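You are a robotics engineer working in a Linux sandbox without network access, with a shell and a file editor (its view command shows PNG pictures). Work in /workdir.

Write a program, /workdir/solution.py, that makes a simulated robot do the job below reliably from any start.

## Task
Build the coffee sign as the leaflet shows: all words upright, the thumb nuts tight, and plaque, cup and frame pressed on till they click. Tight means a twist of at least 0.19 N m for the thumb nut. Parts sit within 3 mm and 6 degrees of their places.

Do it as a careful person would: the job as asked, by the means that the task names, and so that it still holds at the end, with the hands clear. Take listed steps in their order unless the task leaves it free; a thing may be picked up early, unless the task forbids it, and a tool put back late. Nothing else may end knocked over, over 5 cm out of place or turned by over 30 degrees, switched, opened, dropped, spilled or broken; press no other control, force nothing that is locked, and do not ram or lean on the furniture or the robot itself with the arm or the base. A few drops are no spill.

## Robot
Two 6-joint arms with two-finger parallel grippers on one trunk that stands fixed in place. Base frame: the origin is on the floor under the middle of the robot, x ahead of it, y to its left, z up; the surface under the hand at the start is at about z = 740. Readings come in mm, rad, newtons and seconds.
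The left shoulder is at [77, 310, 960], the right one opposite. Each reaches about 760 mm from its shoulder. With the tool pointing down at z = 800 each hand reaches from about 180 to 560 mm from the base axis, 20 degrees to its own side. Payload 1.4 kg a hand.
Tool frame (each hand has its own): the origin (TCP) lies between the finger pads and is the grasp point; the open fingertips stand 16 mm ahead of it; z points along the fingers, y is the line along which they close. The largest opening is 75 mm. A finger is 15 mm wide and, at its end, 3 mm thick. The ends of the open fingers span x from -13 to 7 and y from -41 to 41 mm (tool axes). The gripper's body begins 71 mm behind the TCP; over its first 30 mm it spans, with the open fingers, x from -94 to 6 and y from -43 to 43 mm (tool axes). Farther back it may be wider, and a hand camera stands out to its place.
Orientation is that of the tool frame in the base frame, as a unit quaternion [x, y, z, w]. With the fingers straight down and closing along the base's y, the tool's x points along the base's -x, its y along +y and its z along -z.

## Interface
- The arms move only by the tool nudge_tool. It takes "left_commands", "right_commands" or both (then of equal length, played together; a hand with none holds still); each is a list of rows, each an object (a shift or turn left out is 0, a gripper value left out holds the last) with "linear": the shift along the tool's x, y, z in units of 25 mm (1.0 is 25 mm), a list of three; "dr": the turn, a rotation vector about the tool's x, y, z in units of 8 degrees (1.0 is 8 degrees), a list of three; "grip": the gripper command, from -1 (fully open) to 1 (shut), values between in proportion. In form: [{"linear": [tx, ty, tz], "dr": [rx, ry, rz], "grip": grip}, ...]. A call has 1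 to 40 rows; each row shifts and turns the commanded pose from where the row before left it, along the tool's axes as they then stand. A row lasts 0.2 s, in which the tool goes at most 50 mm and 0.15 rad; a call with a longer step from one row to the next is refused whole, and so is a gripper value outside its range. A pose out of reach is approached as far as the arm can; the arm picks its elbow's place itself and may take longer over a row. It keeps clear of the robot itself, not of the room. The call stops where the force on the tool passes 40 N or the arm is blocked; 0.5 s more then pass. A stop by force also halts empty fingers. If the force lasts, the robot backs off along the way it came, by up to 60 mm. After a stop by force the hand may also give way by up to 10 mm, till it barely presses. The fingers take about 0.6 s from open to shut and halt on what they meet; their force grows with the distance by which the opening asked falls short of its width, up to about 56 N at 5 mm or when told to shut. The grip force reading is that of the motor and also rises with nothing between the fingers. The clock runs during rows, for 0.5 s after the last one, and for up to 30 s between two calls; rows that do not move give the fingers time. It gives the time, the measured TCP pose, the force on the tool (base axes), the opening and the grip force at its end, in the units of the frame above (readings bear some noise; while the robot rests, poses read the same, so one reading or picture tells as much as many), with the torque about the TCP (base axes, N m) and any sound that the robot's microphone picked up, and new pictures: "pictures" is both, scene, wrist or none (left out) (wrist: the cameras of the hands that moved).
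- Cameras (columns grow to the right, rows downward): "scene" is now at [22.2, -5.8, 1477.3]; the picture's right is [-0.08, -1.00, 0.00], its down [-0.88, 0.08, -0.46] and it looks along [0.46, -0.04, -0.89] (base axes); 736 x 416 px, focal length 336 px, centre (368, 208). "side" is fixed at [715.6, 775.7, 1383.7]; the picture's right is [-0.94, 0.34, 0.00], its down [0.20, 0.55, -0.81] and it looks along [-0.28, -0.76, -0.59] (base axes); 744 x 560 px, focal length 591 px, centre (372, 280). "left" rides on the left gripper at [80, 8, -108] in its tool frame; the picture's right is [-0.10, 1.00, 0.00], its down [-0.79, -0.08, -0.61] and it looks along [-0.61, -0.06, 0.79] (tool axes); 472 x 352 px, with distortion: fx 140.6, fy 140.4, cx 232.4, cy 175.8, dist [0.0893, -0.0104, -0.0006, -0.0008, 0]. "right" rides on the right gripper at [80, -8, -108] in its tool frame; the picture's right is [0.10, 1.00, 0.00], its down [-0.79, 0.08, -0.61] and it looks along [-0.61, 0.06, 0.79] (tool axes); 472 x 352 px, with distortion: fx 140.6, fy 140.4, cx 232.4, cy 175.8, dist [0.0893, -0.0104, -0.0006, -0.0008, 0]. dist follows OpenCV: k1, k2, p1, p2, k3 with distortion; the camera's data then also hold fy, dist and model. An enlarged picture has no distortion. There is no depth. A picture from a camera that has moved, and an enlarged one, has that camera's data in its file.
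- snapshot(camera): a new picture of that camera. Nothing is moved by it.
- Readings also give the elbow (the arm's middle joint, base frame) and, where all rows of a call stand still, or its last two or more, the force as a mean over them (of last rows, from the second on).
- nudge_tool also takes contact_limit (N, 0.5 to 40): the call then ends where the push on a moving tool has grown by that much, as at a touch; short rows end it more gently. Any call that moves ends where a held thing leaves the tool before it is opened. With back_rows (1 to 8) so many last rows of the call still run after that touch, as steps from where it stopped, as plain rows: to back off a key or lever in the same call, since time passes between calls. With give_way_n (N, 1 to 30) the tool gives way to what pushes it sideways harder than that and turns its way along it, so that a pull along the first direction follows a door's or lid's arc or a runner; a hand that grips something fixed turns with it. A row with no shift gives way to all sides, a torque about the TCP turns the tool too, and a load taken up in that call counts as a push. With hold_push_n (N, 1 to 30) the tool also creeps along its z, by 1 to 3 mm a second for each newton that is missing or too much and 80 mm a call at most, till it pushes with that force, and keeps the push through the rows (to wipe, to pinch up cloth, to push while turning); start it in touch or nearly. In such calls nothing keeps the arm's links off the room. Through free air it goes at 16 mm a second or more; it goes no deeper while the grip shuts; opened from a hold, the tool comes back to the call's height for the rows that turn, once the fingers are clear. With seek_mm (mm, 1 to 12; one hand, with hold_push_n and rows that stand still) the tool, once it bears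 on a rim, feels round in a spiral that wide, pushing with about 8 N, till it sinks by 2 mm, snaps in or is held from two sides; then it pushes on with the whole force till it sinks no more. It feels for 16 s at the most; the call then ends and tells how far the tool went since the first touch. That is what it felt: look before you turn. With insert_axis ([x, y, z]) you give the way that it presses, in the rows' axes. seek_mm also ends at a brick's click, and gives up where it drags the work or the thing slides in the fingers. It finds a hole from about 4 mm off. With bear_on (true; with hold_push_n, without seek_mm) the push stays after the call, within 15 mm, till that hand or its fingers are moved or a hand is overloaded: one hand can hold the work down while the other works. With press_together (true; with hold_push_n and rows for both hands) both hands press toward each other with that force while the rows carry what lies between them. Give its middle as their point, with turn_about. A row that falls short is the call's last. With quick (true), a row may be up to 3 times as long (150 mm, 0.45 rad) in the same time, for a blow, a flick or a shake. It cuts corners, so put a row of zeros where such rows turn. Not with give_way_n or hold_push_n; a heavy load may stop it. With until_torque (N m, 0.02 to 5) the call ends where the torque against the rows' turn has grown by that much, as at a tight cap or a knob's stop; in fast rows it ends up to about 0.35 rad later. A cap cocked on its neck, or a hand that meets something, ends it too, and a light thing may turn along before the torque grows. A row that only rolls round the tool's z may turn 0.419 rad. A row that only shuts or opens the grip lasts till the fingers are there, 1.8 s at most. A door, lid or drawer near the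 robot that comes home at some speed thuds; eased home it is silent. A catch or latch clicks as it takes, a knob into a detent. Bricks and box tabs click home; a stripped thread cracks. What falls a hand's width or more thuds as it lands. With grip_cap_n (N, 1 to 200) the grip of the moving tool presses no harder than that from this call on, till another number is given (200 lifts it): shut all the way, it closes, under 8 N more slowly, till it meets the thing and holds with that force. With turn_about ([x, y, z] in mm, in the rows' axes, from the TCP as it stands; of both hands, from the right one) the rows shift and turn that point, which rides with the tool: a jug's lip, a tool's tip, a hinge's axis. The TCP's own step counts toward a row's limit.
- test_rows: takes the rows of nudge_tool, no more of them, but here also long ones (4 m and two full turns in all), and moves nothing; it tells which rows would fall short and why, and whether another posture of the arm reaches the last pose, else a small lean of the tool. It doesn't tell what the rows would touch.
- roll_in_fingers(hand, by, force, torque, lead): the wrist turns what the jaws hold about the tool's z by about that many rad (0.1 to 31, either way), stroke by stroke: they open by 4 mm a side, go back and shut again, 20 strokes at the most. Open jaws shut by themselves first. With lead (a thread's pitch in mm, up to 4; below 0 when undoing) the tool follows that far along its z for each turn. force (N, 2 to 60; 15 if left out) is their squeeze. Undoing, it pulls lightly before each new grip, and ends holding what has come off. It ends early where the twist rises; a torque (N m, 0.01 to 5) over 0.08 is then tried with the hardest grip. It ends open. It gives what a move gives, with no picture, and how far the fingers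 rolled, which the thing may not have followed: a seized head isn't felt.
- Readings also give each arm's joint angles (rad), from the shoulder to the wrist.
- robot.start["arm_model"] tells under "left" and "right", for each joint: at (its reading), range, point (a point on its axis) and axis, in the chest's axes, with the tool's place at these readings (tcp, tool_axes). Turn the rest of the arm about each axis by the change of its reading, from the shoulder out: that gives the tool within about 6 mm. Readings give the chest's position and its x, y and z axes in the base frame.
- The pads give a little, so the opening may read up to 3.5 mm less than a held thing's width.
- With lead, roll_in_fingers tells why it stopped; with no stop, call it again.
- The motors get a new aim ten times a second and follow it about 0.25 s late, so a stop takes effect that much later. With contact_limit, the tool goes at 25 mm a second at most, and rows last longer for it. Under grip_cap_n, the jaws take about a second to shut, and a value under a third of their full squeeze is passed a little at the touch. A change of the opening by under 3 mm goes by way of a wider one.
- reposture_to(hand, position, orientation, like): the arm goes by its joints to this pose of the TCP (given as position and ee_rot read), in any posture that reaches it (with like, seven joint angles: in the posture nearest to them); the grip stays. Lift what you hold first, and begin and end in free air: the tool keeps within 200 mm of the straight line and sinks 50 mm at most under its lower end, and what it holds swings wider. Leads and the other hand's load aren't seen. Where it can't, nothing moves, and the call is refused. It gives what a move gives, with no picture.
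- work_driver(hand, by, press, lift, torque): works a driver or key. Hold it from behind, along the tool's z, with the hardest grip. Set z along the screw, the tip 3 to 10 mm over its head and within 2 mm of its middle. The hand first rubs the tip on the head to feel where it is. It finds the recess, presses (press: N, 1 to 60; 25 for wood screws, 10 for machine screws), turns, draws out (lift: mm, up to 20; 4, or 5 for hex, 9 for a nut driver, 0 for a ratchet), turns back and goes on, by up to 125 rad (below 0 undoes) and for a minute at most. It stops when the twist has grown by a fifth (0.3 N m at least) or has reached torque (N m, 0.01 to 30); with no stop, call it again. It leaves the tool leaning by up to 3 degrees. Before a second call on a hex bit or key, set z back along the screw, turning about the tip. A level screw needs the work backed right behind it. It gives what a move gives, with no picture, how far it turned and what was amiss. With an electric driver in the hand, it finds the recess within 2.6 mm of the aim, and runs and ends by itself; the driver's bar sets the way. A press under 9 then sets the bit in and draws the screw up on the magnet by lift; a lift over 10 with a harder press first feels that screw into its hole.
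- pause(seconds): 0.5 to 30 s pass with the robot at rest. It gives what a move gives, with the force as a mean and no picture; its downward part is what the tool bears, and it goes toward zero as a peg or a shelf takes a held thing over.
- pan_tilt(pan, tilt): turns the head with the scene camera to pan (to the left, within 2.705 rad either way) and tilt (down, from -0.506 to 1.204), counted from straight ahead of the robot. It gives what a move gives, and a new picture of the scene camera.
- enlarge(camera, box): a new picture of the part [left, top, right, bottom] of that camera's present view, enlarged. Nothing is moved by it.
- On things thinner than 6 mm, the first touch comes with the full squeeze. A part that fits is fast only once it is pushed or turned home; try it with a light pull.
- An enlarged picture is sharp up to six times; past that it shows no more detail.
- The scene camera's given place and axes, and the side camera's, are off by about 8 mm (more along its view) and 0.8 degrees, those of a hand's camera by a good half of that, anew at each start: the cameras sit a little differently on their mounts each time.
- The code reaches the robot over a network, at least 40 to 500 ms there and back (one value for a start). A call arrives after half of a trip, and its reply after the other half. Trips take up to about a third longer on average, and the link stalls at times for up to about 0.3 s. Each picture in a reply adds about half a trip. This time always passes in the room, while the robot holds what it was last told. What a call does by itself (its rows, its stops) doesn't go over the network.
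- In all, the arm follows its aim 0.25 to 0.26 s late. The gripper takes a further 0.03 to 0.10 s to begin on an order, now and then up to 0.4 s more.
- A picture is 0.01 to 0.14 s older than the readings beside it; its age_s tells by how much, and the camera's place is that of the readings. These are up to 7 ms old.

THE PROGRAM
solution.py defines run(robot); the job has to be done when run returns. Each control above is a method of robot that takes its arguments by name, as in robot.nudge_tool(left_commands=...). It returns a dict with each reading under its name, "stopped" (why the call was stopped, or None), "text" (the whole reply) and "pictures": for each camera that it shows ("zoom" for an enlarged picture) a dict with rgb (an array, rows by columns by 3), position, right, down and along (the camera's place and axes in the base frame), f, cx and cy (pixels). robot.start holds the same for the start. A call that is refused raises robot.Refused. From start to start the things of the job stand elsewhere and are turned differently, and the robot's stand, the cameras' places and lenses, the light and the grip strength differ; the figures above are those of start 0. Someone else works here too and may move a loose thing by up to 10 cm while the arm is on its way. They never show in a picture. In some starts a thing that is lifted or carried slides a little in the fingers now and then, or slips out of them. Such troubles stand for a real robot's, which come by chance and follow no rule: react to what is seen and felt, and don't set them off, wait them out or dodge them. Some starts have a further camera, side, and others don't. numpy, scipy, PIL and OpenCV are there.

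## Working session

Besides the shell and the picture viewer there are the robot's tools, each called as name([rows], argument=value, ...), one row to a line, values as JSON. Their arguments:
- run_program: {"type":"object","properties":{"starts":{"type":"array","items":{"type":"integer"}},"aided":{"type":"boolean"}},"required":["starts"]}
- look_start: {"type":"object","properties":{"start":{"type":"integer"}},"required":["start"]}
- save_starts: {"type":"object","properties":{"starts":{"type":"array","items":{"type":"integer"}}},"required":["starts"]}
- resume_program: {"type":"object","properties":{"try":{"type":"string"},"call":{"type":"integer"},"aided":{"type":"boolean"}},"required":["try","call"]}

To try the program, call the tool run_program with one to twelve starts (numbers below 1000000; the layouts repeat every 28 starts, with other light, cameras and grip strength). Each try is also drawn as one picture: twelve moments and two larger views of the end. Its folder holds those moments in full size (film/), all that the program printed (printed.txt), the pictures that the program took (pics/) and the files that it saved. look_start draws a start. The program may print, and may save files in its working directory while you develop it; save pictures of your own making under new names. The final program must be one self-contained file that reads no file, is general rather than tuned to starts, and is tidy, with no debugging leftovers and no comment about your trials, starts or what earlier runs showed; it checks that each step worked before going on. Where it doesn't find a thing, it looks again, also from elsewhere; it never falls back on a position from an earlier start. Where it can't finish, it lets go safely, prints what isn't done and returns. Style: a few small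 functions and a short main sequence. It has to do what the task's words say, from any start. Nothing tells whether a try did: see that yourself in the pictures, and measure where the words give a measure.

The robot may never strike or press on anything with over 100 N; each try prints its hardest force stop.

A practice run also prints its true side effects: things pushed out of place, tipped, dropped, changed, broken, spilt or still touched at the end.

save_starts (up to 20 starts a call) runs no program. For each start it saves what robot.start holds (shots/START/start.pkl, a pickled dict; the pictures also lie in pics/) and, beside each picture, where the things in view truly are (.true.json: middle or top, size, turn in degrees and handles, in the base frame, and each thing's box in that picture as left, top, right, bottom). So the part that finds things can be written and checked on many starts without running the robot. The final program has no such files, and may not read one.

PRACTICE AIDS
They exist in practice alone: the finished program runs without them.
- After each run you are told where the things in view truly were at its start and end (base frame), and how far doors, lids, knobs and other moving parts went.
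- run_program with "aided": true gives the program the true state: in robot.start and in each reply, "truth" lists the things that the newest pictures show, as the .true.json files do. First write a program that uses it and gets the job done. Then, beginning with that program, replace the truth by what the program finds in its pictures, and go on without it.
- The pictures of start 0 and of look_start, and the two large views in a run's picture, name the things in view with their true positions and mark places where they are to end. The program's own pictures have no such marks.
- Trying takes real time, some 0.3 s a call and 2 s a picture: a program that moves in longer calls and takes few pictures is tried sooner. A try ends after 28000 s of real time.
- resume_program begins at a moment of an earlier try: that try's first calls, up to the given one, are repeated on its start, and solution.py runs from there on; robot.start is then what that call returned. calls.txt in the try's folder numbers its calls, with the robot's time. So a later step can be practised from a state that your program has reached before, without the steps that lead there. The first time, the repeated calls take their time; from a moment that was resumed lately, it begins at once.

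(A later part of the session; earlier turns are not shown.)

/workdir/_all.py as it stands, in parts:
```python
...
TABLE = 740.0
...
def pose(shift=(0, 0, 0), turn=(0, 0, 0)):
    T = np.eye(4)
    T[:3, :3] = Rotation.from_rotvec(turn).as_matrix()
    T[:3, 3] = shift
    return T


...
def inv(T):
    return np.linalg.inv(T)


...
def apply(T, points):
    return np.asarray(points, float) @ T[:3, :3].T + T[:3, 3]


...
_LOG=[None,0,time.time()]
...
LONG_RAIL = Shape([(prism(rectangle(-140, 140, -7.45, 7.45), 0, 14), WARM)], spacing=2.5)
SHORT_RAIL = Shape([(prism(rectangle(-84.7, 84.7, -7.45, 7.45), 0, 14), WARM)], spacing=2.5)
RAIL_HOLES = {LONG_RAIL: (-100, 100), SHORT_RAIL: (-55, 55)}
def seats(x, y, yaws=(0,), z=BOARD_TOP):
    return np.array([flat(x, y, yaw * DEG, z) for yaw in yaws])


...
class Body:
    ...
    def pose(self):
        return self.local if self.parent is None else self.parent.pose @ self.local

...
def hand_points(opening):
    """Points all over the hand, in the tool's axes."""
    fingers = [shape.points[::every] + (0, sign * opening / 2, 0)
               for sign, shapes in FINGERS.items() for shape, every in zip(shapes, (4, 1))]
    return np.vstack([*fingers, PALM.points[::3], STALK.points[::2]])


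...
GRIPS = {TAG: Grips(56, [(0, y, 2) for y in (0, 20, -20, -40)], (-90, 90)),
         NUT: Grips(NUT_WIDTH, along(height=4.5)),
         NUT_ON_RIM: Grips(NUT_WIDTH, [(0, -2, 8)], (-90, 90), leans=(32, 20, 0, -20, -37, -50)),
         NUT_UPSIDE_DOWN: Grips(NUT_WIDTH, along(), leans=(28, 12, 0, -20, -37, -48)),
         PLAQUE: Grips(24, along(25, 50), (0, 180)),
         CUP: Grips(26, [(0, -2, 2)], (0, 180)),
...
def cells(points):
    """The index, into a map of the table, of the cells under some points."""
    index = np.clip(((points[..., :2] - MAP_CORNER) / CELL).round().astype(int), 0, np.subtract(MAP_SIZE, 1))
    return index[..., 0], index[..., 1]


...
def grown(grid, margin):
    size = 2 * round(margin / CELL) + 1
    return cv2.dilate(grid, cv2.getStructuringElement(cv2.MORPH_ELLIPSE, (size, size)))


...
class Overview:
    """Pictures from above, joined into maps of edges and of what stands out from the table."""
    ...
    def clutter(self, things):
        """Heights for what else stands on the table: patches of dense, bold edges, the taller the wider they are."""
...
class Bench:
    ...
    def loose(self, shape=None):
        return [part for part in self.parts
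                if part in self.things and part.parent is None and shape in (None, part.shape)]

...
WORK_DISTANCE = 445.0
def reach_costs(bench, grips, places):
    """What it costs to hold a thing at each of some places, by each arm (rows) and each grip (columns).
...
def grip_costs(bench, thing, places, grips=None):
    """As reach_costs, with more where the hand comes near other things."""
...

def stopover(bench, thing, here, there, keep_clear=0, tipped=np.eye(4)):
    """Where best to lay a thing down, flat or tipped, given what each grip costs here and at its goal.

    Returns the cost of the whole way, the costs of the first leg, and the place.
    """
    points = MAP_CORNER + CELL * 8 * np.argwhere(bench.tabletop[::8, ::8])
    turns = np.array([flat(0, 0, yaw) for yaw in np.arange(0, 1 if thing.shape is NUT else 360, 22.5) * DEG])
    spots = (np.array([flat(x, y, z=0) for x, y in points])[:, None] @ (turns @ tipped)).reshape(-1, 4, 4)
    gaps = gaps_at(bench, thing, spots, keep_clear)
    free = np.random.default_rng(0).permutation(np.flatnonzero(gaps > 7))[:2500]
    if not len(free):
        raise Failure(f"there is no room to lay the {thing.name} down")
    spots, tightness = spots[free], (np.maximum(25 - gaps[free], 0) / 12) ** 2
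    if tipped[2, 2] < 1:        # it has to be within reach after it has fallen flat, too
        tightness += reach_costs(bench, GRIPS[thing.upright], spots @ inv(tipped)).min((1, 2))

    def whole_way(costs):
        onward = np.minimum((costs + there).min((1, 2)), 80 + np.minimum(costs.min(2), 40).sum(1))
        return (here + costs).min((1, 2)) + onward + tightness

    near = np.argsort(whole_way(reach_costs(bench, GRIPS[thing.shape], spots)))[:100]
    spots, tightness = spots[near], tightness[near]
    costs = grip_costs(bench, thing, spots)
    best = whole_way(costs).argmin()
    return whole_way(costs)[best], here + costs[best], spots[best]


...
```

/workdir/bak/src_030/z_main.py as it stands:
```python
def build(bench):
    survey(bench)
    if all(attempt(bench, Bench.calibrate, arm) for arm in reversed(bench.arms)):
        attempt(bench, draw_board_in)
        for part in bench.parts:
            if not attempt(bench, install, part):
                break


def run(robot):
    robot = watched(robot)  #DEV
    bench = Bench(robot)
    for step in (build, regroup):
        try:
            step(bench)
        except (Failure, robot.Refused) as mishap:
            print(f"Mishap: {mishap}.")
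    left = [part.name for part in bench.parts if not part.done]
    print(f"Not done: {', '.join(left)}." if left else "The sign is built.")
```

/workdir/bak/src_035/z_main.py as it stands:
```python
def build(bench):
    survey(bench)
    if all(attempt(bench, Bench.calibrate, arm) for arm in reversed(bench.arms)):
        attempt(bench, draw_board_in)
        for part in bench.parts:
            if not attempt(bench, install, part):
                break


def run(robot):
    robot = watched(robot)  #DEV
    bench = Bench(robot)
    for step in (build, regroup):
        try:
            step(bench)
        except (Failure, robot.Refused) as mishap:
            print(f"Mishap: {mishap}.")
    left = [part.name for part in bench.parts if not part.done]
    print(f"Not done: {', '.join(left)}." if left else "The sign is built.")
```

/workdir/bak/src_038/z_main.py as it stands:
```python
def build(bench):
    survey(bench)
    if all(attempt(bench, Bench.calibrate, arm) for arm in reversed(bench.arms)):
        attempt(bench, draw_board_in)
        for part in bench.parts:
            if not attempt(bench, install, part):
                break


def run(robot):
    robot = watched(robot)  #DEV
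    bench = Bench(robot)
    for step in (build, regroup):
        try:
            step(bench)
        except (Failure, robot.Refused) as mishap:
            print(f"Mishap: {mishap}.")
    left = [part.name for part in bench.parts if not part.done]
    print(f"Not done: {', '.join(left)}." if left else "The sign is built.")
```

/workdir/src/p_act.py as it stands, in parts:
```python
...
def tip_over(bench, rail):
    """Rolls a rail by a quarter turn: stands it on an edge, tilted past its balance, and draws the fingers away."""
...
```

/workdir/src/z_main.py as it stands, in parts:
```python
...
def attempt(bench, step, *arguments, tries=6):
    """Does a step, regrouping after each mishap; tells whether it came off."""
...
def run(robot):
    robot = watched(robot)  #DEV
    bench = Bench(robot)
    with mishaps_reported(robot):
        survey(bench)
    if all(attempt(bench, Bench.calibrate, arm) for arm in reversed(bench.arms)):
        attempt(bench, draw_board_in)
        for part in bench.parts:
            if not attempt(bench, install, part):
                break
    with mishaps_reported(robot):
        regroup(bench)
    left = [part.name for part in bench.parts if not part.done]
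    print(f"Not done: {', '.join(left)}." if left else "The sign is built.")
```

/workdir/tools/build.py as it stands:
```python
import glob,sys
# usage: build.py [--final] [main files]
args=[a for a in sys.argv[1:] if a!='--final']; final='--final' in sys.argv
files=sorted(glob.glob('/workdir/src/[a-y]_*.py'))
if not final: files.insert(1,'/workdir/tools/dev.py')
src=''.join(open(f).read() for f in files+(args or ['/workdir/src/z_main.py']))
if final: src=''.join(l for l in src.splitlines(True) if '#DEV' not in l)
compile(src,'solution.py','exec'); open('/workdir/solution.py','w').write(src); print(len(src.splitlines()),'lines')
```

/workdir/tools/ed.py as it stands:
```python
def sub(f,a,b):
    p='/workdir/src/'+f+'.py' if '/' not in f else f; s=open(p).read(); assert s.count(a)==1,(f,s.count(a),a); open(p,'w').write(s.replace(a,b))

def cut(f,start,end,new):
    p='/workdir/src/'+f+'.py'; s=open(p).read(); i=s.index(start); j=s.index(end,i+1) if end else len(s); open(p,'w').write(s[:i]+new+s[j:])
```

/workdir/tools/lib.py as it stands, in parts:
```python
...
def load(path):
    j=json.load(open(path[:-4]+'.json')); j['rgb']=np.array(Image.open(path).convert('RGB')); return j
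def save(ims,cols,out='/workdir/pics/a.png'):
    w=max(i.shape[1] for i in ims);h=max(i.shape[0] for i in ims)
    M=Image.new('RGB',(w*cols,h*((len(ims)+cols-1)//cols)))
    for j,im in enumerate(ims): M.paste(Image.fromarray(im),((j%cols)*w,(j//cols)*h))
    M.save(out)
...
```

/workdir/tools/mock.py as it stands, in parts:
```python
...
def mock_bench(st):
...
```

View /workdir/pics/a.png

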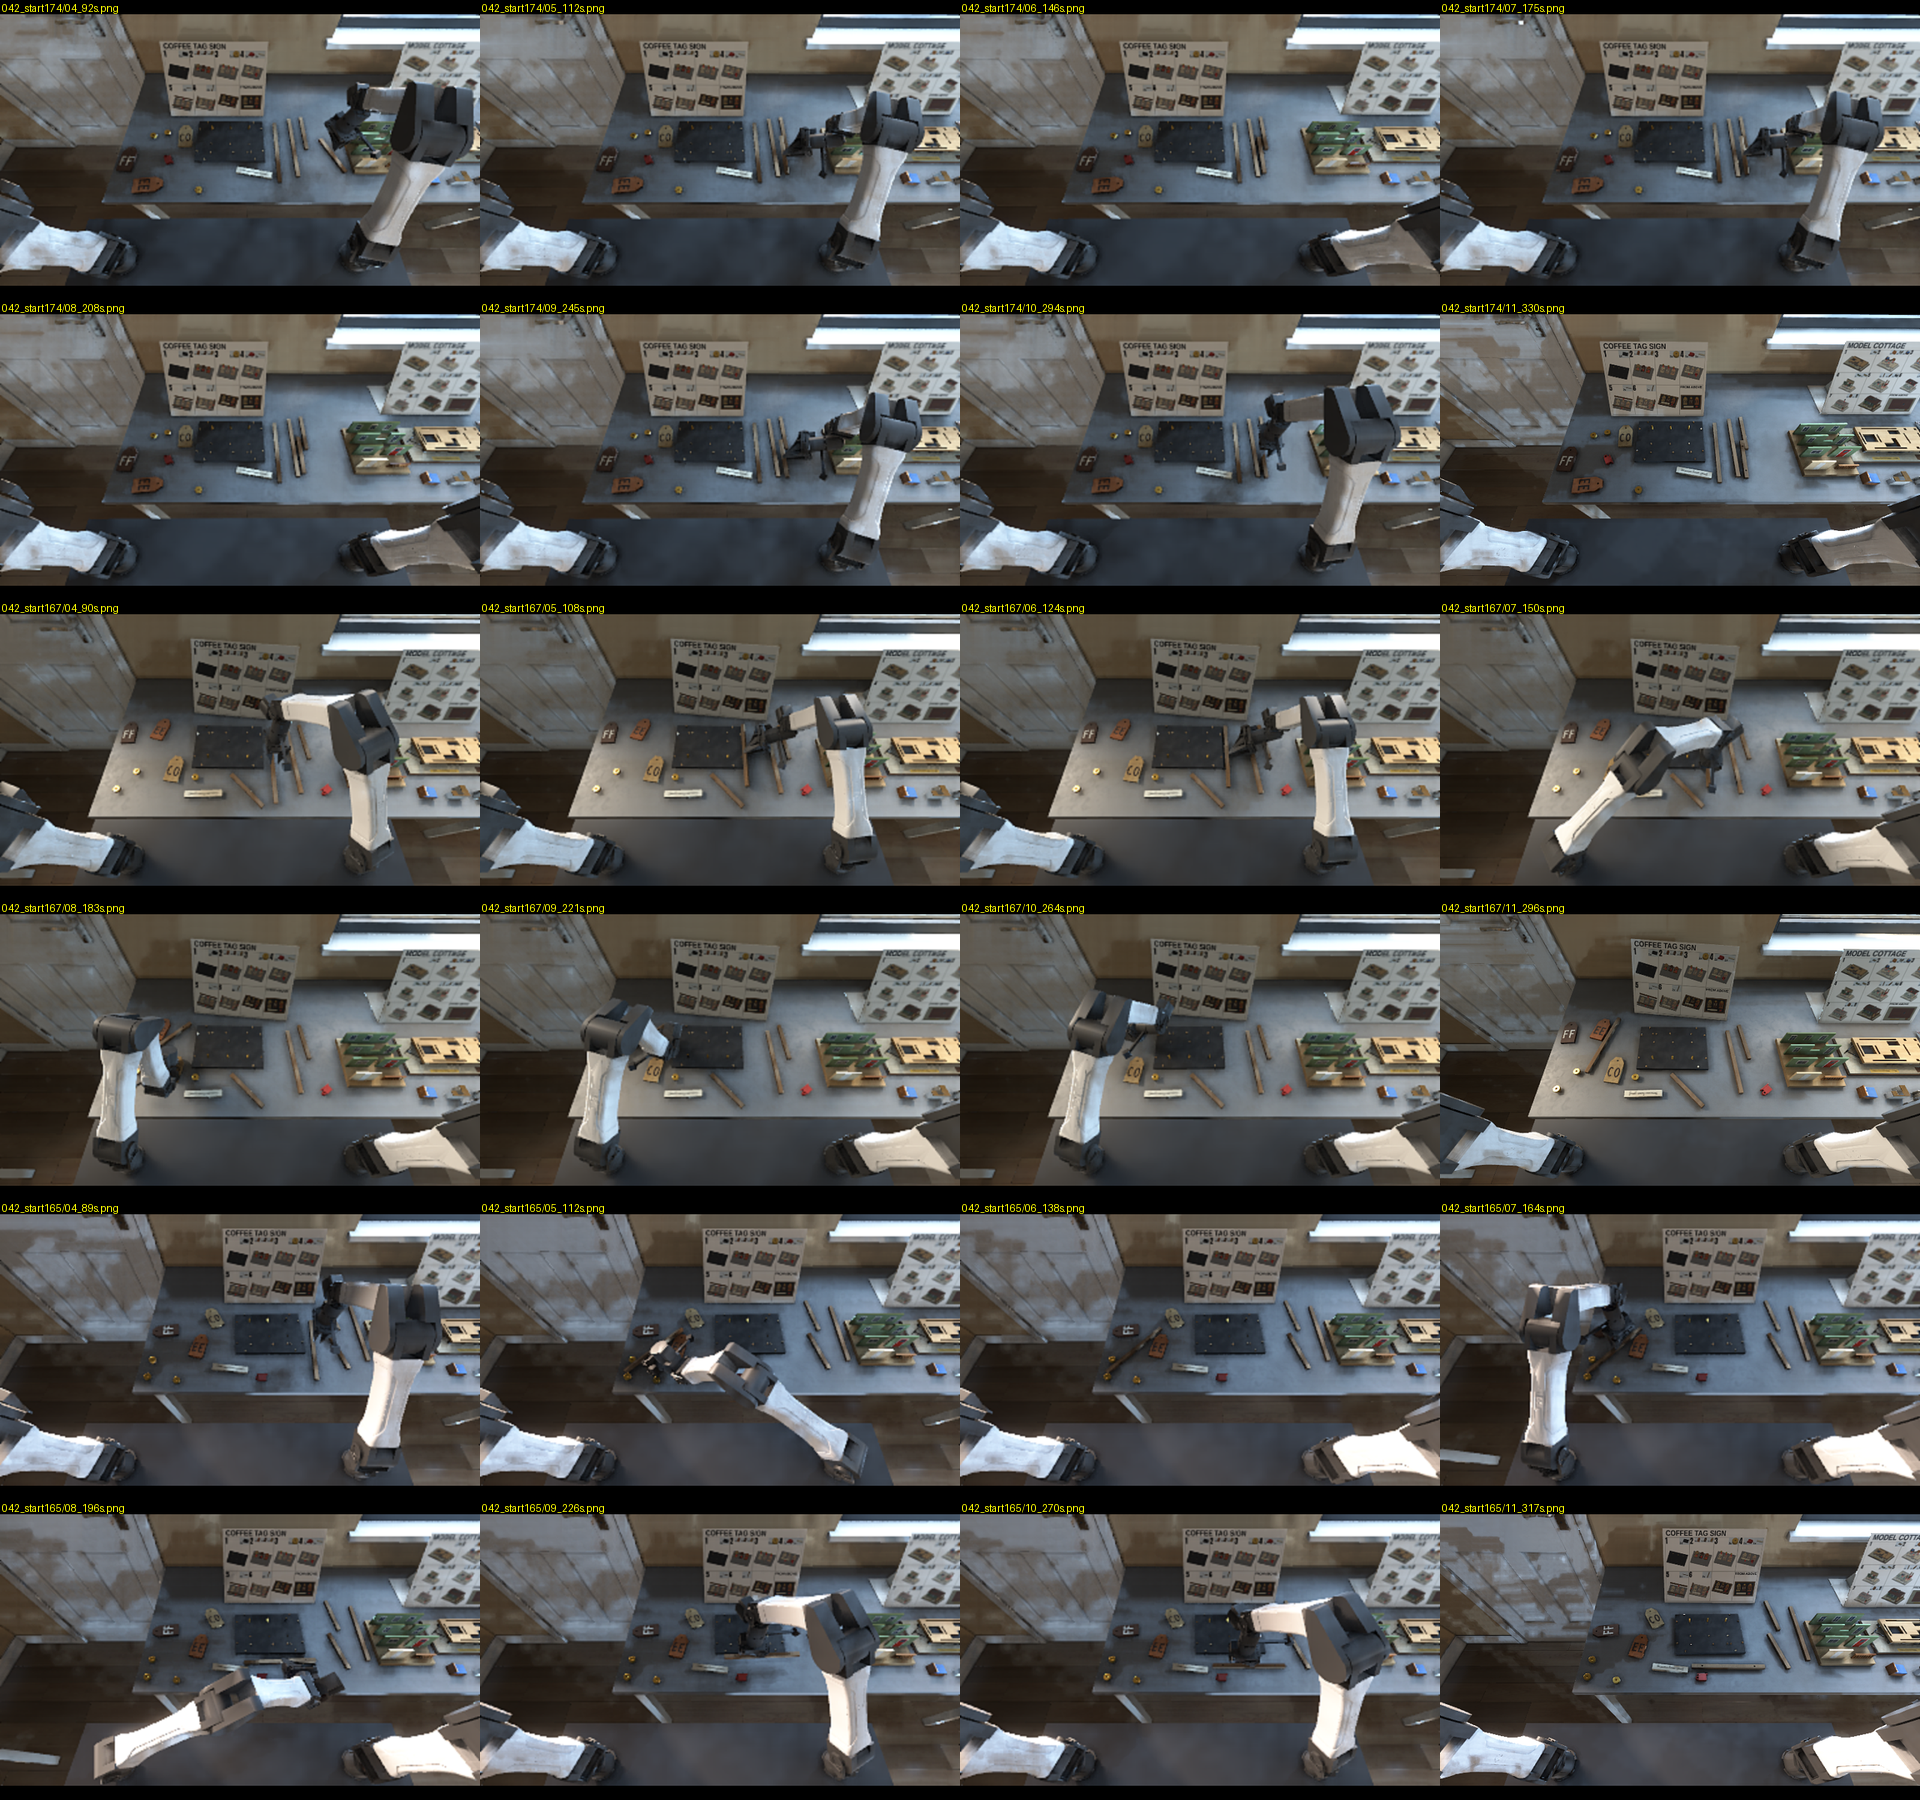

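```bash
cd /workdir; python3 - <<'E'
exec(open('tools/ed.py').read())
sub('m_plan','''    spots, tightness = spots[free], (np.maximum(25 - gaps[free], 0) / 12) ** 2
    if tipped[2, 2] < 1:        # it has to be within reach after it has fallen flat, too
        tightness += reach_costs(bench, GRIPS[thing.upright], spots @ inv(tipped)).min((1, 2))
''','''    spots, tightness = spots[free], (np.maximum(25 - gaps[free], 0) / 12) ** 2
    if thing.shape in RAIL_HOLES and tipped[2, 2] < 1:
        tightness += tipping_costs(bench, thing, spots @ inv(tipped))
''')
sub('m_plan','def stopover(','''def tipping_costs(bench, rail, places):
    """What it costs to tip a rail over at each of some places: the wrist lies low beside it and needs open table."""
    berth = np.mgrid[-150:151:20, -330:0:20, 0:1, 1:2].reshape(4, -1)
    heights = grown(bench.heights(without=rail), 10)[cells(np.swapaxes(places @ berth, 1, 2))]
    return 6 * (heights - TABLE).mean(1) + reach_costs(bench, GRIPS[rail.shape], places).min((1, 2))


def stopover(''')
sub('z_main','''            if not attempt(bench, install, part):
                break''','''            if not attempt(bench, install, part) and part.parent is not bench.board:
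                break''')
E
cat > exp/t10.py <<'E'
exec(open('/workdir/tools/lib.py').read()); exec(open('/workdir/tools/mock.py').read()); exec(open('/workdir/src/z_main.py').read())
import io; ims=[]
for s in map(int,sys.argv[1:]):
    b=mock_bench(s); _LOG[0]=io.StringIO()
    ov=Overview.__new__(Overview); ov.contrast,im=pickle.load(open(glob.glob(f'/tmp/ov_*start{s}.pkl')[0],'rb')); b.fixtures=np.maximum(b.fixtures,ov.clutter(b.things))
    ex=apply(b.board.pose,(0,12,0))[0]-WORK_DISTANCE
    if ex>35: b.board.local=pose((-ex,0,0))@b.board.local
    for p in b.parts[:8 if s%2 else 10]: p.parent,p.local=b.board,p.seats[0]
    rail=min(b.loose(LONG_RAIL if s%2 else SHORT_RAIL),key=lambda r:grip_costs(b,r,r.pose).min())
    def sd(bench,arm,spot):
        T=spot@inv(arm.grasp); im=cv2.cvtColor(np.uint8(np.clip(np.sqrt(b.heights(without=rail)-TABLE)*18+30*b.tabletop,0,255)),cv2.COLOR_GRAY2RGB)
        for pts,c in ((apply(T,hand_points(15)),(255,80,80) if arm.side>0 else (80,255,80)),(apply(spot,rail.shape.points),(255,255,0))): im[cells(pts)]=c
        ims.append(im[::-1,::-1][80:,50:-50].copy())
    set_down=sd
    for k in range(2): tip_over(b,rail)
save([cv2.resize(i,None,fx=.6,fy=.6,interpolation=cv2.INTER_AREA) for i in ims],4)
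E
OMP_NUM_THREADS=1 python3 exp/t10.py 165 166 167 174 169 171 172 175
```

```text
(no output)
```

View /workdir/pics/a.png

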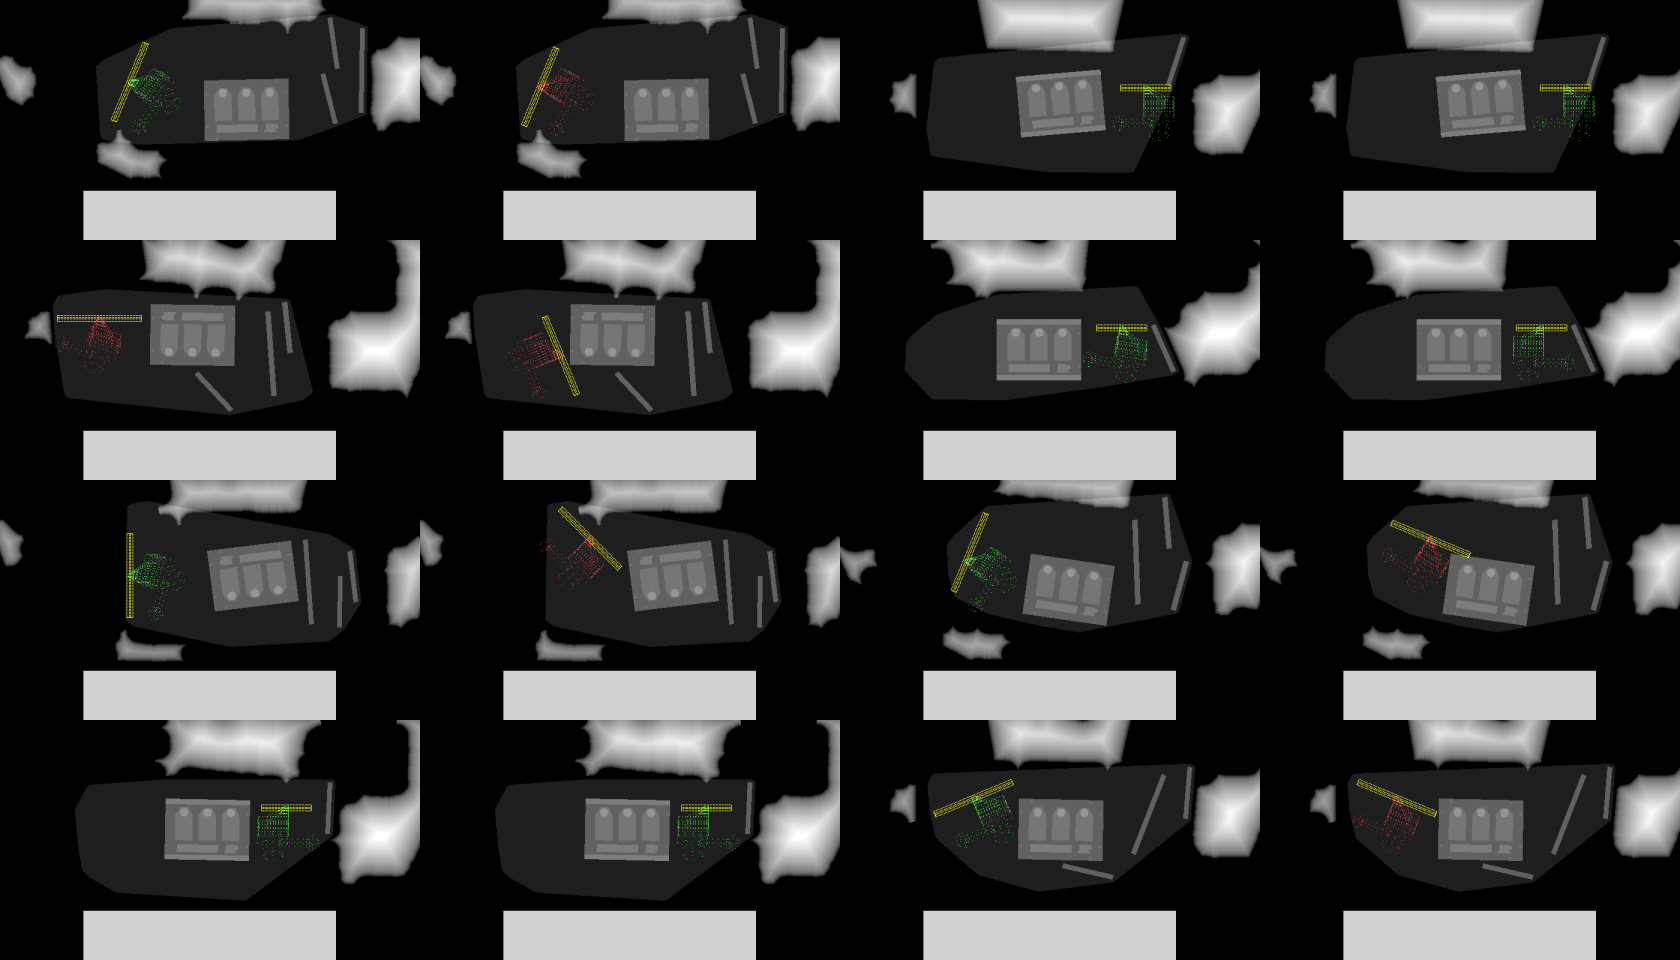

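```bash
cd /workdir && ls src bak && wc -l src/*.py && cat src/z_main.py && cat /tmp/f.sh
```

```text
bak:
final_039.py
src_027
src_030
src_035
src_038
src_039
src_1700

src:
a_geom.py
b_shape.py
c_kit.py
d_fit.py
f_kin.py
g_arm.py
h_map.py
i_find.py
k_bench.py
l_survey.py
m_plan.py
p_act.py
r_build.py
z_main.py
   85 src/a_geom.py
   81 src/b_shape.py
   58 src/c_kit.py
  227 src/d_fit.py
  104 src/f_kin.py
  153 src/g_arm.py
   63 src/h_map.py
  170 src/i_find.py
  135 src/k_bench.py
   76 src/l_survey.py
  112 src/m_plan.py
  234 src/p_act.py
  173 src/r_build.py
   59 src/z_main.py
 1730 total
# ---------------------------------------------------------------- the main sequence

def regroup(bench):
    """Lifts the hands clear, finds everything again and lays down what a hand still holds."""
    for arm in bench.arms:
        if arm.held and abs(arm.opening - GRIPS[arm.held.shape].width) < 5:
            arm.trim(1)
            arm.glide(hovering(arm.tool.pose), pace=5)
        elif not arm.parked:
            if arm.held:
                arm.held.come_loose()
                bench.rail_fell |= arm.held.shape in RAIL_HOLES
            withdraw(arm, arm.opening + SPARE_OPENING)
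    survey(bench)
    for arm in bench.arms:
        if arm.held:
            put_aside(bench, arm)
            survey(bench)


@contextlib.contextmanager
def mishaps_reported(robot):
    try:
        yield
    except (Failure, robot.Refused) as mishap:
        note("MISHAP", mishap)  #DEV
        print(f"Mishap: {mishap}.")


def attempt(bench, step, *arguments, tries=6):
    """Does a step, regrouping after each mishap; tells whether it came off."""
    for retry in range(tries):
        bench.retries = retry
        with mishaps_reported(bench.robot):
            if retry:
                regroup(bench)
            if bench.board not in bench.things:
                raise Failure("the board was not found")
            step(bench, *arguments)
            mark(bench)  #DEV
            return True
        mark(bench)  #DEV
    return False


def run(robot):
    robot = watched(robot)  #DEV
    bench = Bench(robot)
    with mishaps_reported(robot):
        survey(bench)
    if all(attempt(bench, Bench.calibrate, arm) for arm in reversed(bench.arms)):
        attempt(bench, draw_board_in)
        for part in bench.parts:
            if not attempt(bench, install, part) and part.parent is not bench.board:
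                break
    with mishaps_reported(robot):
        regroup(bench)
    left = [part.name for part in bench.parts if not part.done]
    print(f"Not done: {', '.join(left)}." if left else "The sign is built.")
OMP_NUM_THREADS=1 python3 exp/t9.py "$@" | tr -d "'[](,)" | sed -e 's/calls.*puts/puts/' -e 's/\.0//g' | cut -c1-200
```

```bash
cd /workdir && cat src/r_build.py
```

```text
# ---------------------------------------------------------------- building

TIGHT = 0.4     # N m as read, well over the twist asked for even with the joints' friction in the reading


def line_up(bench, arm, seat, height):
    """Brings the held part exactly over its seat."""
    part = arm.held
    look_at_load(bench, arm)
    for _ in range(5):
        arm.settle(raised(seat.pose, height) @ inv(part.local))
        look_at_load(bench, arm)
        miss = offsets(part, raised(seat.pose, height))
        note(" miss", tw(inv(raised(seat.pose, height)) @ part.pose))  #DEV
        if length(miss[:, :2].mean(0)) < 0.55 and length(miss[:, :2]).max() < 1.0 and abs(miss[:, 2]).max() < 2.2:
            break


def way_in(part, seat):
    """Which way and how far a part that rests on its pins has to slide; a short rail slips off a long one downhill."""
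    miss = offsets(part, seat)
    way = -np.average(miss[:, :2], axis=0, weights=np.exp(miss[:, 2] / 2))
    if part.shape is SHORT_RAIL and np.ptp(miss[:, 2]) > 4:
        way = way / 2 + unit(part.pose[:2, 2])
    return way + 0.4 * unit(way)


def lower(bench, arm, seat, depth, force, allowed):
    """Pushes the held part to an allowed height over its seat, sliding it where it sticks; tells if it got there."""
    part = arm.held
    for retry in range(3):
        if retry:
            slide(arm, way_in(part, seat.pose))
        push(arm, depth, force)
        if bench.clicks:
            return True
        look_at_load(bench, arm)
        note(" depth", tw(inv(seat.pose) @ part.pose), offsets(part, seat.pose)[:, 2].max())  #DEV
        if offsets(part, seat.pose)[:, 2].max() < allowed:
            return True
    return False


def insert(bench, arm, seat):
    """Lines the held part up and lowers it over its pins; tells whether it went on, and else lifts it off."""
    part = arm.held
    entry = {TAG: STUD_TOP, NUT: STUD_TOP, SHORT_RAIL: BOARD_TOP + THICK}.get(part.shape, PEG_TOP) - seat.local[2, 3]
    line_up(bench, arm, seat, entry + 3)
    stages = {TAG: [(9, 7, entry - 3), (entry + 6, 7, 3.5)], NUT: [(18, 5, 3)]}.get(part.shape, [(entry + 24, 14, 5)])
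    if all(lower(bench, arm, seat, *stage) for stage in stages):
        return True
    arm.glide(raised(arm.tool.pose, entry + 8 - offsets(part, seat.pose)[:, 2].min()), pace=3)
    return False


def place(bench, part):
    """Sets a loose part on its pins and lets go of it."""
    arm, seat = fetch(bench, part)
    bench.visit(arm, hovering(seat.pose @ inv(part.local)))
    bench.clicks.clear()
    if not any(insert(bench, arm, seat) for _ in range(4)):
        if part.shape in RAIL_HOLES and bench.rail_fell:        # it may have landed with its holes to one side
            put_aside(bench, arm)
            tip_over(bench, part)
        raise Failure(f"the {part.name} does not go on its pins")
    if offsets(part, seat.pose)[:, 2].max() < -4 and part.shape is NUT:
        raise Failure(f"the {part.name} does not catch the thread")
    part.parent, part.local = bench.board, seat.local
    withdraw(arm, GRIPS[part.shape].opening)
    if bench.look(arm, {bench.board: sliding(2, 2)}).support(part) < SEEN and not bench.clicks:
        part.come_loose()
        raise Failure(f"the {part.name} did not stay on its seat")


def height_of(bench, arm, part):
    """Looks how high over the table a part sits on its pins."""
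    before = part.local
    try:
        bench.look(arm, {part: spread((0.2, 0.2, 1.5), (0.5, 0.5, 3)), bench.board: sliding(3, 3)})
        note(" height", part.local[2, 3], tw(bench.board.pose)[[0, 1, 5]])  #DEV
        return part.local[2, 3]
    finally:
        part.local = before


def press(bench, part, grips):
    """Presses down on a part, with shut fingers or holding it. Returns the arm that did it."""
    arm, number = cheapest(bench, part, grip_costs(bench, part, part.pose, grips))
    reach_for(bench, part, arm, grips.poses[number], grips.opening)
    if grips.width:
        grasp(part, arm, grips.width)
    push(arm, 36, 14 if grips.width else 24)
    withdraw(arm, grips.opening)
    return arm


def press_home(bench, part):
    """Presses on a part over each of its pegs till it has snapped in.

    One that stays silent is gripped anew, which frees it, and pressed again; then it has to be seen fully down.
    """
    for retry in range(3):
        for grips in [GRIPS[part.shape]] * (retry > 0) + OVER_PEGS[part.shape]:
            arm = press(bench, part, grips)
        if bench.clicks[-1:] == ["snap"]:
            return
    if height_of(bench, arm, part) > BOARD_TOP + 1.2:
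        raise Failure(f"the {part.name} does not click home")
    print(f"The {part.name} is fully down, but its click was not heard.")


def turn_nut(arm, axis, grip, sweep):
    """Turns a gripped nut clockwise. Returns the angle reached and whether it is tight.

    Once the nut resists, the hand turns slowly and bears down, so that the board doesn't turn along.
    """
    angle, torques = 0, []
    while angle < sweep - DEG:
        if 0 < len(torques) < 5 or sum(torques[-2:]) > 0.25:
            angle += 3 * DEG
            arm.follow([arm.aim_for(axis @ flat(0, 0, -angle, -min(0.6 * len(torques), 8)) @ grip)])
            torques.append(arm.torque[2])
            if sum(torques[-2:]) > 2 * TIGHT or sum(torques[-5:]) > 4.1 * TIGHT:
                note("  tight", angle / DEG, np.array(torques))  #DEV
                return angle, True
        elif arm.follow(arc(arm, axis, grip, angle, sweep, 0.1), until_torque=0.15):
            angle = sweep
        else:
            reached = sweep / 2 - yaw_of(flat(0, 0, sweep / 2) @ inv(axis) @ arm.tool.pose @ inv(grip))
            angle, torques = max(reached, angle), [0]
    note("  turned", arm.torque, arm.force, np.array(torques))  #DEV
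    return angle, False


def arc(arm, axis, grip, start, end, step):
    angles = np.linspace(start, end, int(abs(end - start) / step) + 2)[1:]
    return [arm.aim_for(axis @ flat(0, 0, -angle, 0) @ grip) for angle in angles]


def tighten(bench, nut):
    """Screws a nut down its stud, stroke by stroke, till it is tight."""
    arm, grip, sweep = best_stroke(bench, nut)
    note("tighten", nut.name, arm.hand, sweep / DEG, np.arcsin(grip[2, 0]) / DEG)  #DEV
    stud, yaw, width = nut.seats[0, :2, 3], yaw_of(nut.pose), GRIPS[NUT].width
    bench.visit(arm, raised(nut.pose @ grip, 25))
    arm.open_to(width + 17)
    for _ in range(int(70 / sweep)):
        height = np.clip(height_of(bench, arm, nut), BOARD_TOP + TAG_THICK + 0.5, STUD_TOP)
        nut.local = flat(*stud, yaw_of(nut.local), height)
        axis = flat(*nut.pose[:2, 3], yaw, nut.pose[2, 3])
        arm.settle(axis @ grip, 0.8)
        grasp(nut, arm, width)
        angle, tight = turn_nut(arm, raised(axis, -2 if height > THREAD_TOP - 1.5 else 0), grip, sweep)
        if tight and height < (BOARD_TOP + TAG_THICK + THREAD_TOP) / 2:
            return withdraw(arm, width + 17)
        arm.open_to(width + 17)
        arm.trim(1)
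        arm.follow(arc(arm, raised(axis, 1), grip, angle, 0, 0.14))
        if tight:
            break
    raise Failure(f"the {nut.name} does not run down its stud")


def install(bench, part):
    if part.parent is None:
        place(bench, part)
    if part.shape is NUT:
        tighten(bench, part)
    elif part.shape in OVER_PEGS:
        press_home(bench, part)
    part.done = True
```

```bash
cd /workdir && cat src/p_act.py
```

```text
# ---------------------------------------------------------------- handling

ROLL, TILT = -78 * DEG, 61 * DEG    # as far as the hand can turn a nut and a rail over without touching the table


def reach_for(bench, thing, arm, grip, opening):
    """Lines the fingers up just above a thing till a look confirms it, and lowers them to their place on it."""
    note("reach", thing.name, arm.hand, tw(thing.pose)[[0, 1, 5]], grip[:2, 3], np.arcsin(grip[2, 0]) / DEG)  #DEV
    bench.visit(arm, hovering(thing.pose @ grip))
    arm.open_to(opening)
    for _ in range(3):
        bench.look(arm, {thing.parent or thing: sliding(2, 3)})
        note("  off", (arm.tool.pose - raised(thing.pose @ grip, 17))[:3, 3])  #DEV
        if length((arm.tool.pose - raised(thing.pose @ grip, 17))[:3, 3] * (1, 1, 0.4)) < 2.5:
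            break
        arm.settle(raised(thing.pose @ grip, 17), 1.0)
    arm.glide(thing.pose @ grip, pace=3)
    note("  down", (arm.tool.pose - thing.pose @ grip)[:3, 3], arm.force)  #DEV
    if (arm.tool.pose - thing.pose @ grip)[2, 3] > 6:
        raise Failure(f"the fingers do not get down at the {thing.name}")


def grasp(thing, arm, width):
    arm.open_to(0)
    note(" gripped", float(arm.opening), arm.force)  #DEV
    if not width - 4 < arm.opening < width + 1.5:
        raise Failure(f"the fingers missed the {thing.name}")


def pick_up(bench, part, costs, higher=0):
    """Lifts a part by the cheapest of its grips. Returns the arm that holds it."""
    grips = GRIPS[part.shape]
    arm, number = cheapest(bench, part, costs)
    grip = raised(grips.poses[number], higher)
    reach_for(bench, part, arm, grip, grips.opening)
    arm.grasp = untwist(twist(inv(arm.tool.pose) @ part.pose @ grip) * (1, 0, 1, 0, 1, 0)) @ inv(grip)
    grasp(part, arm, grips.width)
    arm.held, part.parent, part.local = part, arm.tool, arm.grasp
    arm.glide(hovering(arm.tool.pose))
    return arm


def withdraw(arm, opening):
    """Opens the fingers where they are and lifts them clear."""
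    arm.held = None
    arm.open_to(opening)
    arm.trim(0.5)
    arm.glide(hovering(arm.tool.pose))


def look_at_load(bench, arm, over_board=True):
    """Looks how the held part sits between the pads, along which it may have slid."""
    part, axes = arm.held, adjoint(inv(arm.grasp) @ pose((0, 0, 10)))
    part.local = arm.grasp
    doubts = {part: axes @ spread((1.2, 0.4, 0.8), (0.4, 2.5, 0.4)) @ axes.T}
    if over_board:
        corners = apply(part.pose, part.shape.corners)
        bench.look(arm, doubts | {bench.board: sliding(1.5, 1)}, corners if part.shape in (NUT, CUP) else None, corners)
    else:
        bench.look(arm, doubts)
    note("  in hand", tw(part.local @ inv(arm.grasp)))  #DEV
    if length(offsets(part, arm.tool.pose @ arm.grasp)).max() > 2.5:
        arm.grasp = part.local


def offsets(part, target):
    """How far each corner of a part is from where it would be at a target pose."""
    return apply(part.pose, part.shape.corners) - apply(target, part.shape.corners)


def push(arm, depth, force):
    """Lowers the tool step by step, by a depth at most, till it bears with a force, and eases off."""
    start, height, idle = arm.aim, arm.read[2, 3], arm.force[2]
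    for above, below in itertools.pairwise(np.linspace(0, depth, int(depth / 3.5) + 2)):
        went = arm.follow([raised(start, -step) for step in np.linspace(above, below, 4)[1:]])
        if not went or (arm.force[2] - idle > force and arm.read[2, 3] > height - below + 1):
            break
    note("  pushed", below, idle, arm.force, (arm.read - start)[:3, 3])  #DEV
    if went and arm.force[2] - idle > 4:
        arm.follow([raised(start, arm.read[2, 3] - height)] * 2)


def slide(arm, way):
    """Eases the tool sideways, bearing down a little, till it has gone this way or sinks."""
    start, step = arm.read, np.r_[unit(way), -0.15]
    for count in range(1, 16):
        arm.follow([pose(step) @ arm.aim])
        gone = (arm.read - start)[:3, 3]
        note("   slid", gone, arm.force)  #DEV
        if gone[:2] @ unit(way) > length(way) or gone[2] < -1.5:
            break
    arm.follow([pose((*(-0.5 * count * step[:2]), 0)) @ arm.aim])


def set_down(bench, arm, spot):
    """Lowers the held part on to the table. Returns how far above the spot it came to a stop."""
    note("put", arm.held.name, tw(spot)[[0, 1, 5]])  #DEV
    bench.visit(arm, hovering(spot @ inv(arm.held.local)))
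    with contextlib.suppress(Failure):
        look_at_load(bench, arm, over_board=False)
    arm.settle(raised(spot @ inv(arm.grasp), 7), 1.0)
    push(arm, 9, 8)
    note("  laid", (arm.tool.pose @ arm.grasp - spot)[2, 3])  #DEV
    return (arm.tool.pose - spot @ inv(arm.grasp))[2, 3]


def lay_down(bench, arm, spot, surveyed=False):
    """Lays the held part on the table; not if it meets something that has got there since the last survey."""
    part = arm.held
    if set_down(bench, arm, spot) > 4.5 and not surveyed:
        raise Failure(f"something lies under the {part.name}")
    part.parent, part.local = None, spot
    withdraw(arm, GRIPS[part.shape].opening)


def put_aside(bench, arm):
    """Lays the held part down where it is best picked up again."""
    there = seat_costs(bench, arm.held).min(0)
    here = np.full(there.shape, BLOCKED)
    here[bench.arms.index(arm), arm.grip_number()] = 0
    lay_down(bench, arm, stopover(bench, arm.held, here, there)[2], surveyed=True)


def carry(bench, part, costs, spot):
    """Takes a part to another place on the table."""
    arm = pick_up(bench, part, costs)
    lay_down(bench, arm, spot)
    bench.look(arm, {part: sliding(2, 3)})


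def clear_way(bench, thing, goal):
    """Carries off the loose parts that lie where a thing is going to be slid."""
    lane, board = np.zeros(MAP_SIZE, np.uint8), goal if thing is bench.board else bench.board.pose
    stamp(lane, np.vstack([apply(thing.pose, thing.shape.corners), apply(goal, 1.1 * thing.shape.corners)]), 1)
    for part in bench.loose():
        if part is not thing and lane[cells(apply(part.pose, part.shape.points))].any():
            there = 3 * reach_costs(bench, GRIPS[part.shape], board @ part.seats).min(0)
            carry(bench, part, *stopover(bench, part, grip_costs(bench, part, part.pose), there, lane)[1:])


def rake(bench, part):
    """Slides a part that no hand can grasp to where one can."""
    arm, grip, goal = best_rake(bench, part)
    clear_way(bench, part, goal)
    reach_for(bench, part, arm, grip, 0)
    note("rake", tw(arm.tool.pose)[:3], np.arcsin(grip[2, 1]) / DEG, (goal @ grip)[:3, 3])  #DEV
    arm.glide(goal @ grip, pace=4)
    note("  ended", tw(arm.tool.pose)[:3], arm.force)  #DEV
    withdraw(arm, 0)
    survey(bench)


def roll_over(bench, nut):
    """Rolls a tumbled nut back by a quarter turn, about the line between the pads; makes room for that first."""
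    tipped = pose(turn=(ROLL, 0, 0))
    tipped = raised(tipped, -apply(tipped, nut.shape.corners)[:, 2].min())
    there = BLOCKED * np.array([abs(tool[0, 1]) < 0.99 or apply(tool, hand_points(NUT_WIDTH))[:, 2].min() < 1
                                for tool in tipped @ GRIPS[nut.shape].poses])
    here = grip_costs(bench, nut, nut.pose)
    note("roll", SHAPE_NAMES()[nut.shape], here.min(), (here + there).min())  #DEV
    if (here + there).min() > 10:
        return carry(bench, nut, *stopover(bench, nut, here, there)[1:])
    _, costs, spot = stopover(bench, nut, here + there, there, tipped=tipped)
    lay_down(bench, pick_up(bench, nut, costs), spot)
    survey(bench)


def tip_over(bench, rail):
    """Rolls a rail by a quarter turn: stands it on an edge, tilted past its balance, and draws the fingers away."""
    tipped, here = pose((0, 0, 13), (TILT, 0, 0)), grip_costs(bench, rail, rail.pose)
    _, costs, spot = stopover(bench, rail, here, 0 * here, tipped=tipped)
    arm = pick_up(bench, rail, costs, higher=3)
    set_down(bench, arm, raised(spot, -8))
    push(arm, 6, 4)
    arm.held, rail.parent, rail.local = None, None, spot @ inv(tipped) @ pose((0, -11, 0))
    arm.open_to(19)
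    arm.follow([pose(-step * rail.pose[:3, 1]) @ arm.aim for step in range(2, 30, 2)])
    withdraw(arm, 19)


def fetch(bench, part):
    """Gets a part into a hand, held so that it can go on one of its seats. Returns the arm and that seat."""
    twins = bench.loose(part.shape) if part.shape is not TAG else []
    heres, theres = [grip_costs(bench, t, t.pose) for t in twins], [seat_costs(bench, t).min(0) for t in twins]
    reassign(twins, [[min((here + there).min(), 30) for here in heres] for there in theres])
    for _ in range(9):
        if part not in bench.things:
            raise Failure(f"the {part.name} was not found")
        here, there = grip_costs(bench, part, part.pose), seat_costs(bench, part)
        direct = here + there.min(0)
        note("fetch", part.name, here.min(), there.min(), direct.min())  #DEV
        if here.min() >= BLOCKED:
            rake(bench, part)
            continue
        if part.shape is not part.upright:
            roll_over(bench, part)
            continue
        if part.shape in RAIL_HOLES and (bench.retries or bench.rail_fell) and holes_on_top(bench, part):
            tip_over(bench, part)
            tip_over(bench, part)
            continue
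        if direct.min() > here.min() + there.min() + 5:
            total, first_leg, spot = stopover(bench, part, here, there.min(0))
            note(" stopover", total)  #DEV
            if total + 5 < direct.min():
                carry(bench, part, first_leg, spot)
                continue
        arm = pick_up(bench, part, direct)
        return arm, Body(part.seats[there[:, bench.arms.index(arm), arm.grip_number()].argmin()], parent=bench.board)
    raise Failure(f"the {part.name} cannot be held as its seat needs")


def draw_board_in(bench):
    """Pulls a far board by one of its pins to where the hands can work on it upright."""
    board = bench.board
    excess = apply(board.pose, (0, 12, 0))[0] - WORK_DISTANCE
    if excess < 35:
        return
    goal = pose((-excess, 0, 0)) @ board.pose
    clear_way(bench, board, goal)
    handle = min(HANDLES, key=lambda grips: (board.pose @ grips.poses[0])[0, 3])
    costs = grip_costs(bench, board, board.pose, handle) + reach_costs(bench, handle, goal)
    arm, number = cheapest(bench, board, costs)
    reach_for(bench, board, arm, handle.poses[number], handle.opening)
    grasp(board, arm, handle.width)
    end = goal @ handle.poses[number]
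    arm.glide(end, pace=4)
    arm.glide(pose((*np.clip((end - arm.tool.pose)[:2, 3], -30, 30), 0)) @ end, pace=4)     # the soft arm lags
    note(" drawn", tw(arm.tool.pose)[:3] - end[:3, 3], arm.force, float(arm.opening))  #DEV
    arm.glide(arm.tool.pose)
    withdraw(arm, 20)
    survey(bench)
```

```bash
cd /workdir && cp -r src bak/src_043 && (time sh /tmp/f.sh 12 3) 2>&1 | tail -25; python3 tools/build.py --final && python3 -m pyflakes solution.py; awk 'length>120' solution.py | head; wc -l solution.py
```

```text
12 done 12 puts plaque  plaque  EE nut cup  drag rake 644.54 347.76 758.51 24 599.54 346.97 758.51 lean -37 l 210 -10 r 150 -29 r 210 -10 29
3 done 12 puts CO nut cup  plaque  EE nut drag  lean -44 l 120 -29 r 210 -10 r 180 0 23

real	0m52.929s
user	0m43.800s
sys	0m7.416s
1689 lines
1689 solution.py
python3.13: No module named pyflakes
```

```bash
cd /workdir && python3 tools/build.py
```

```text
1791 lines
```

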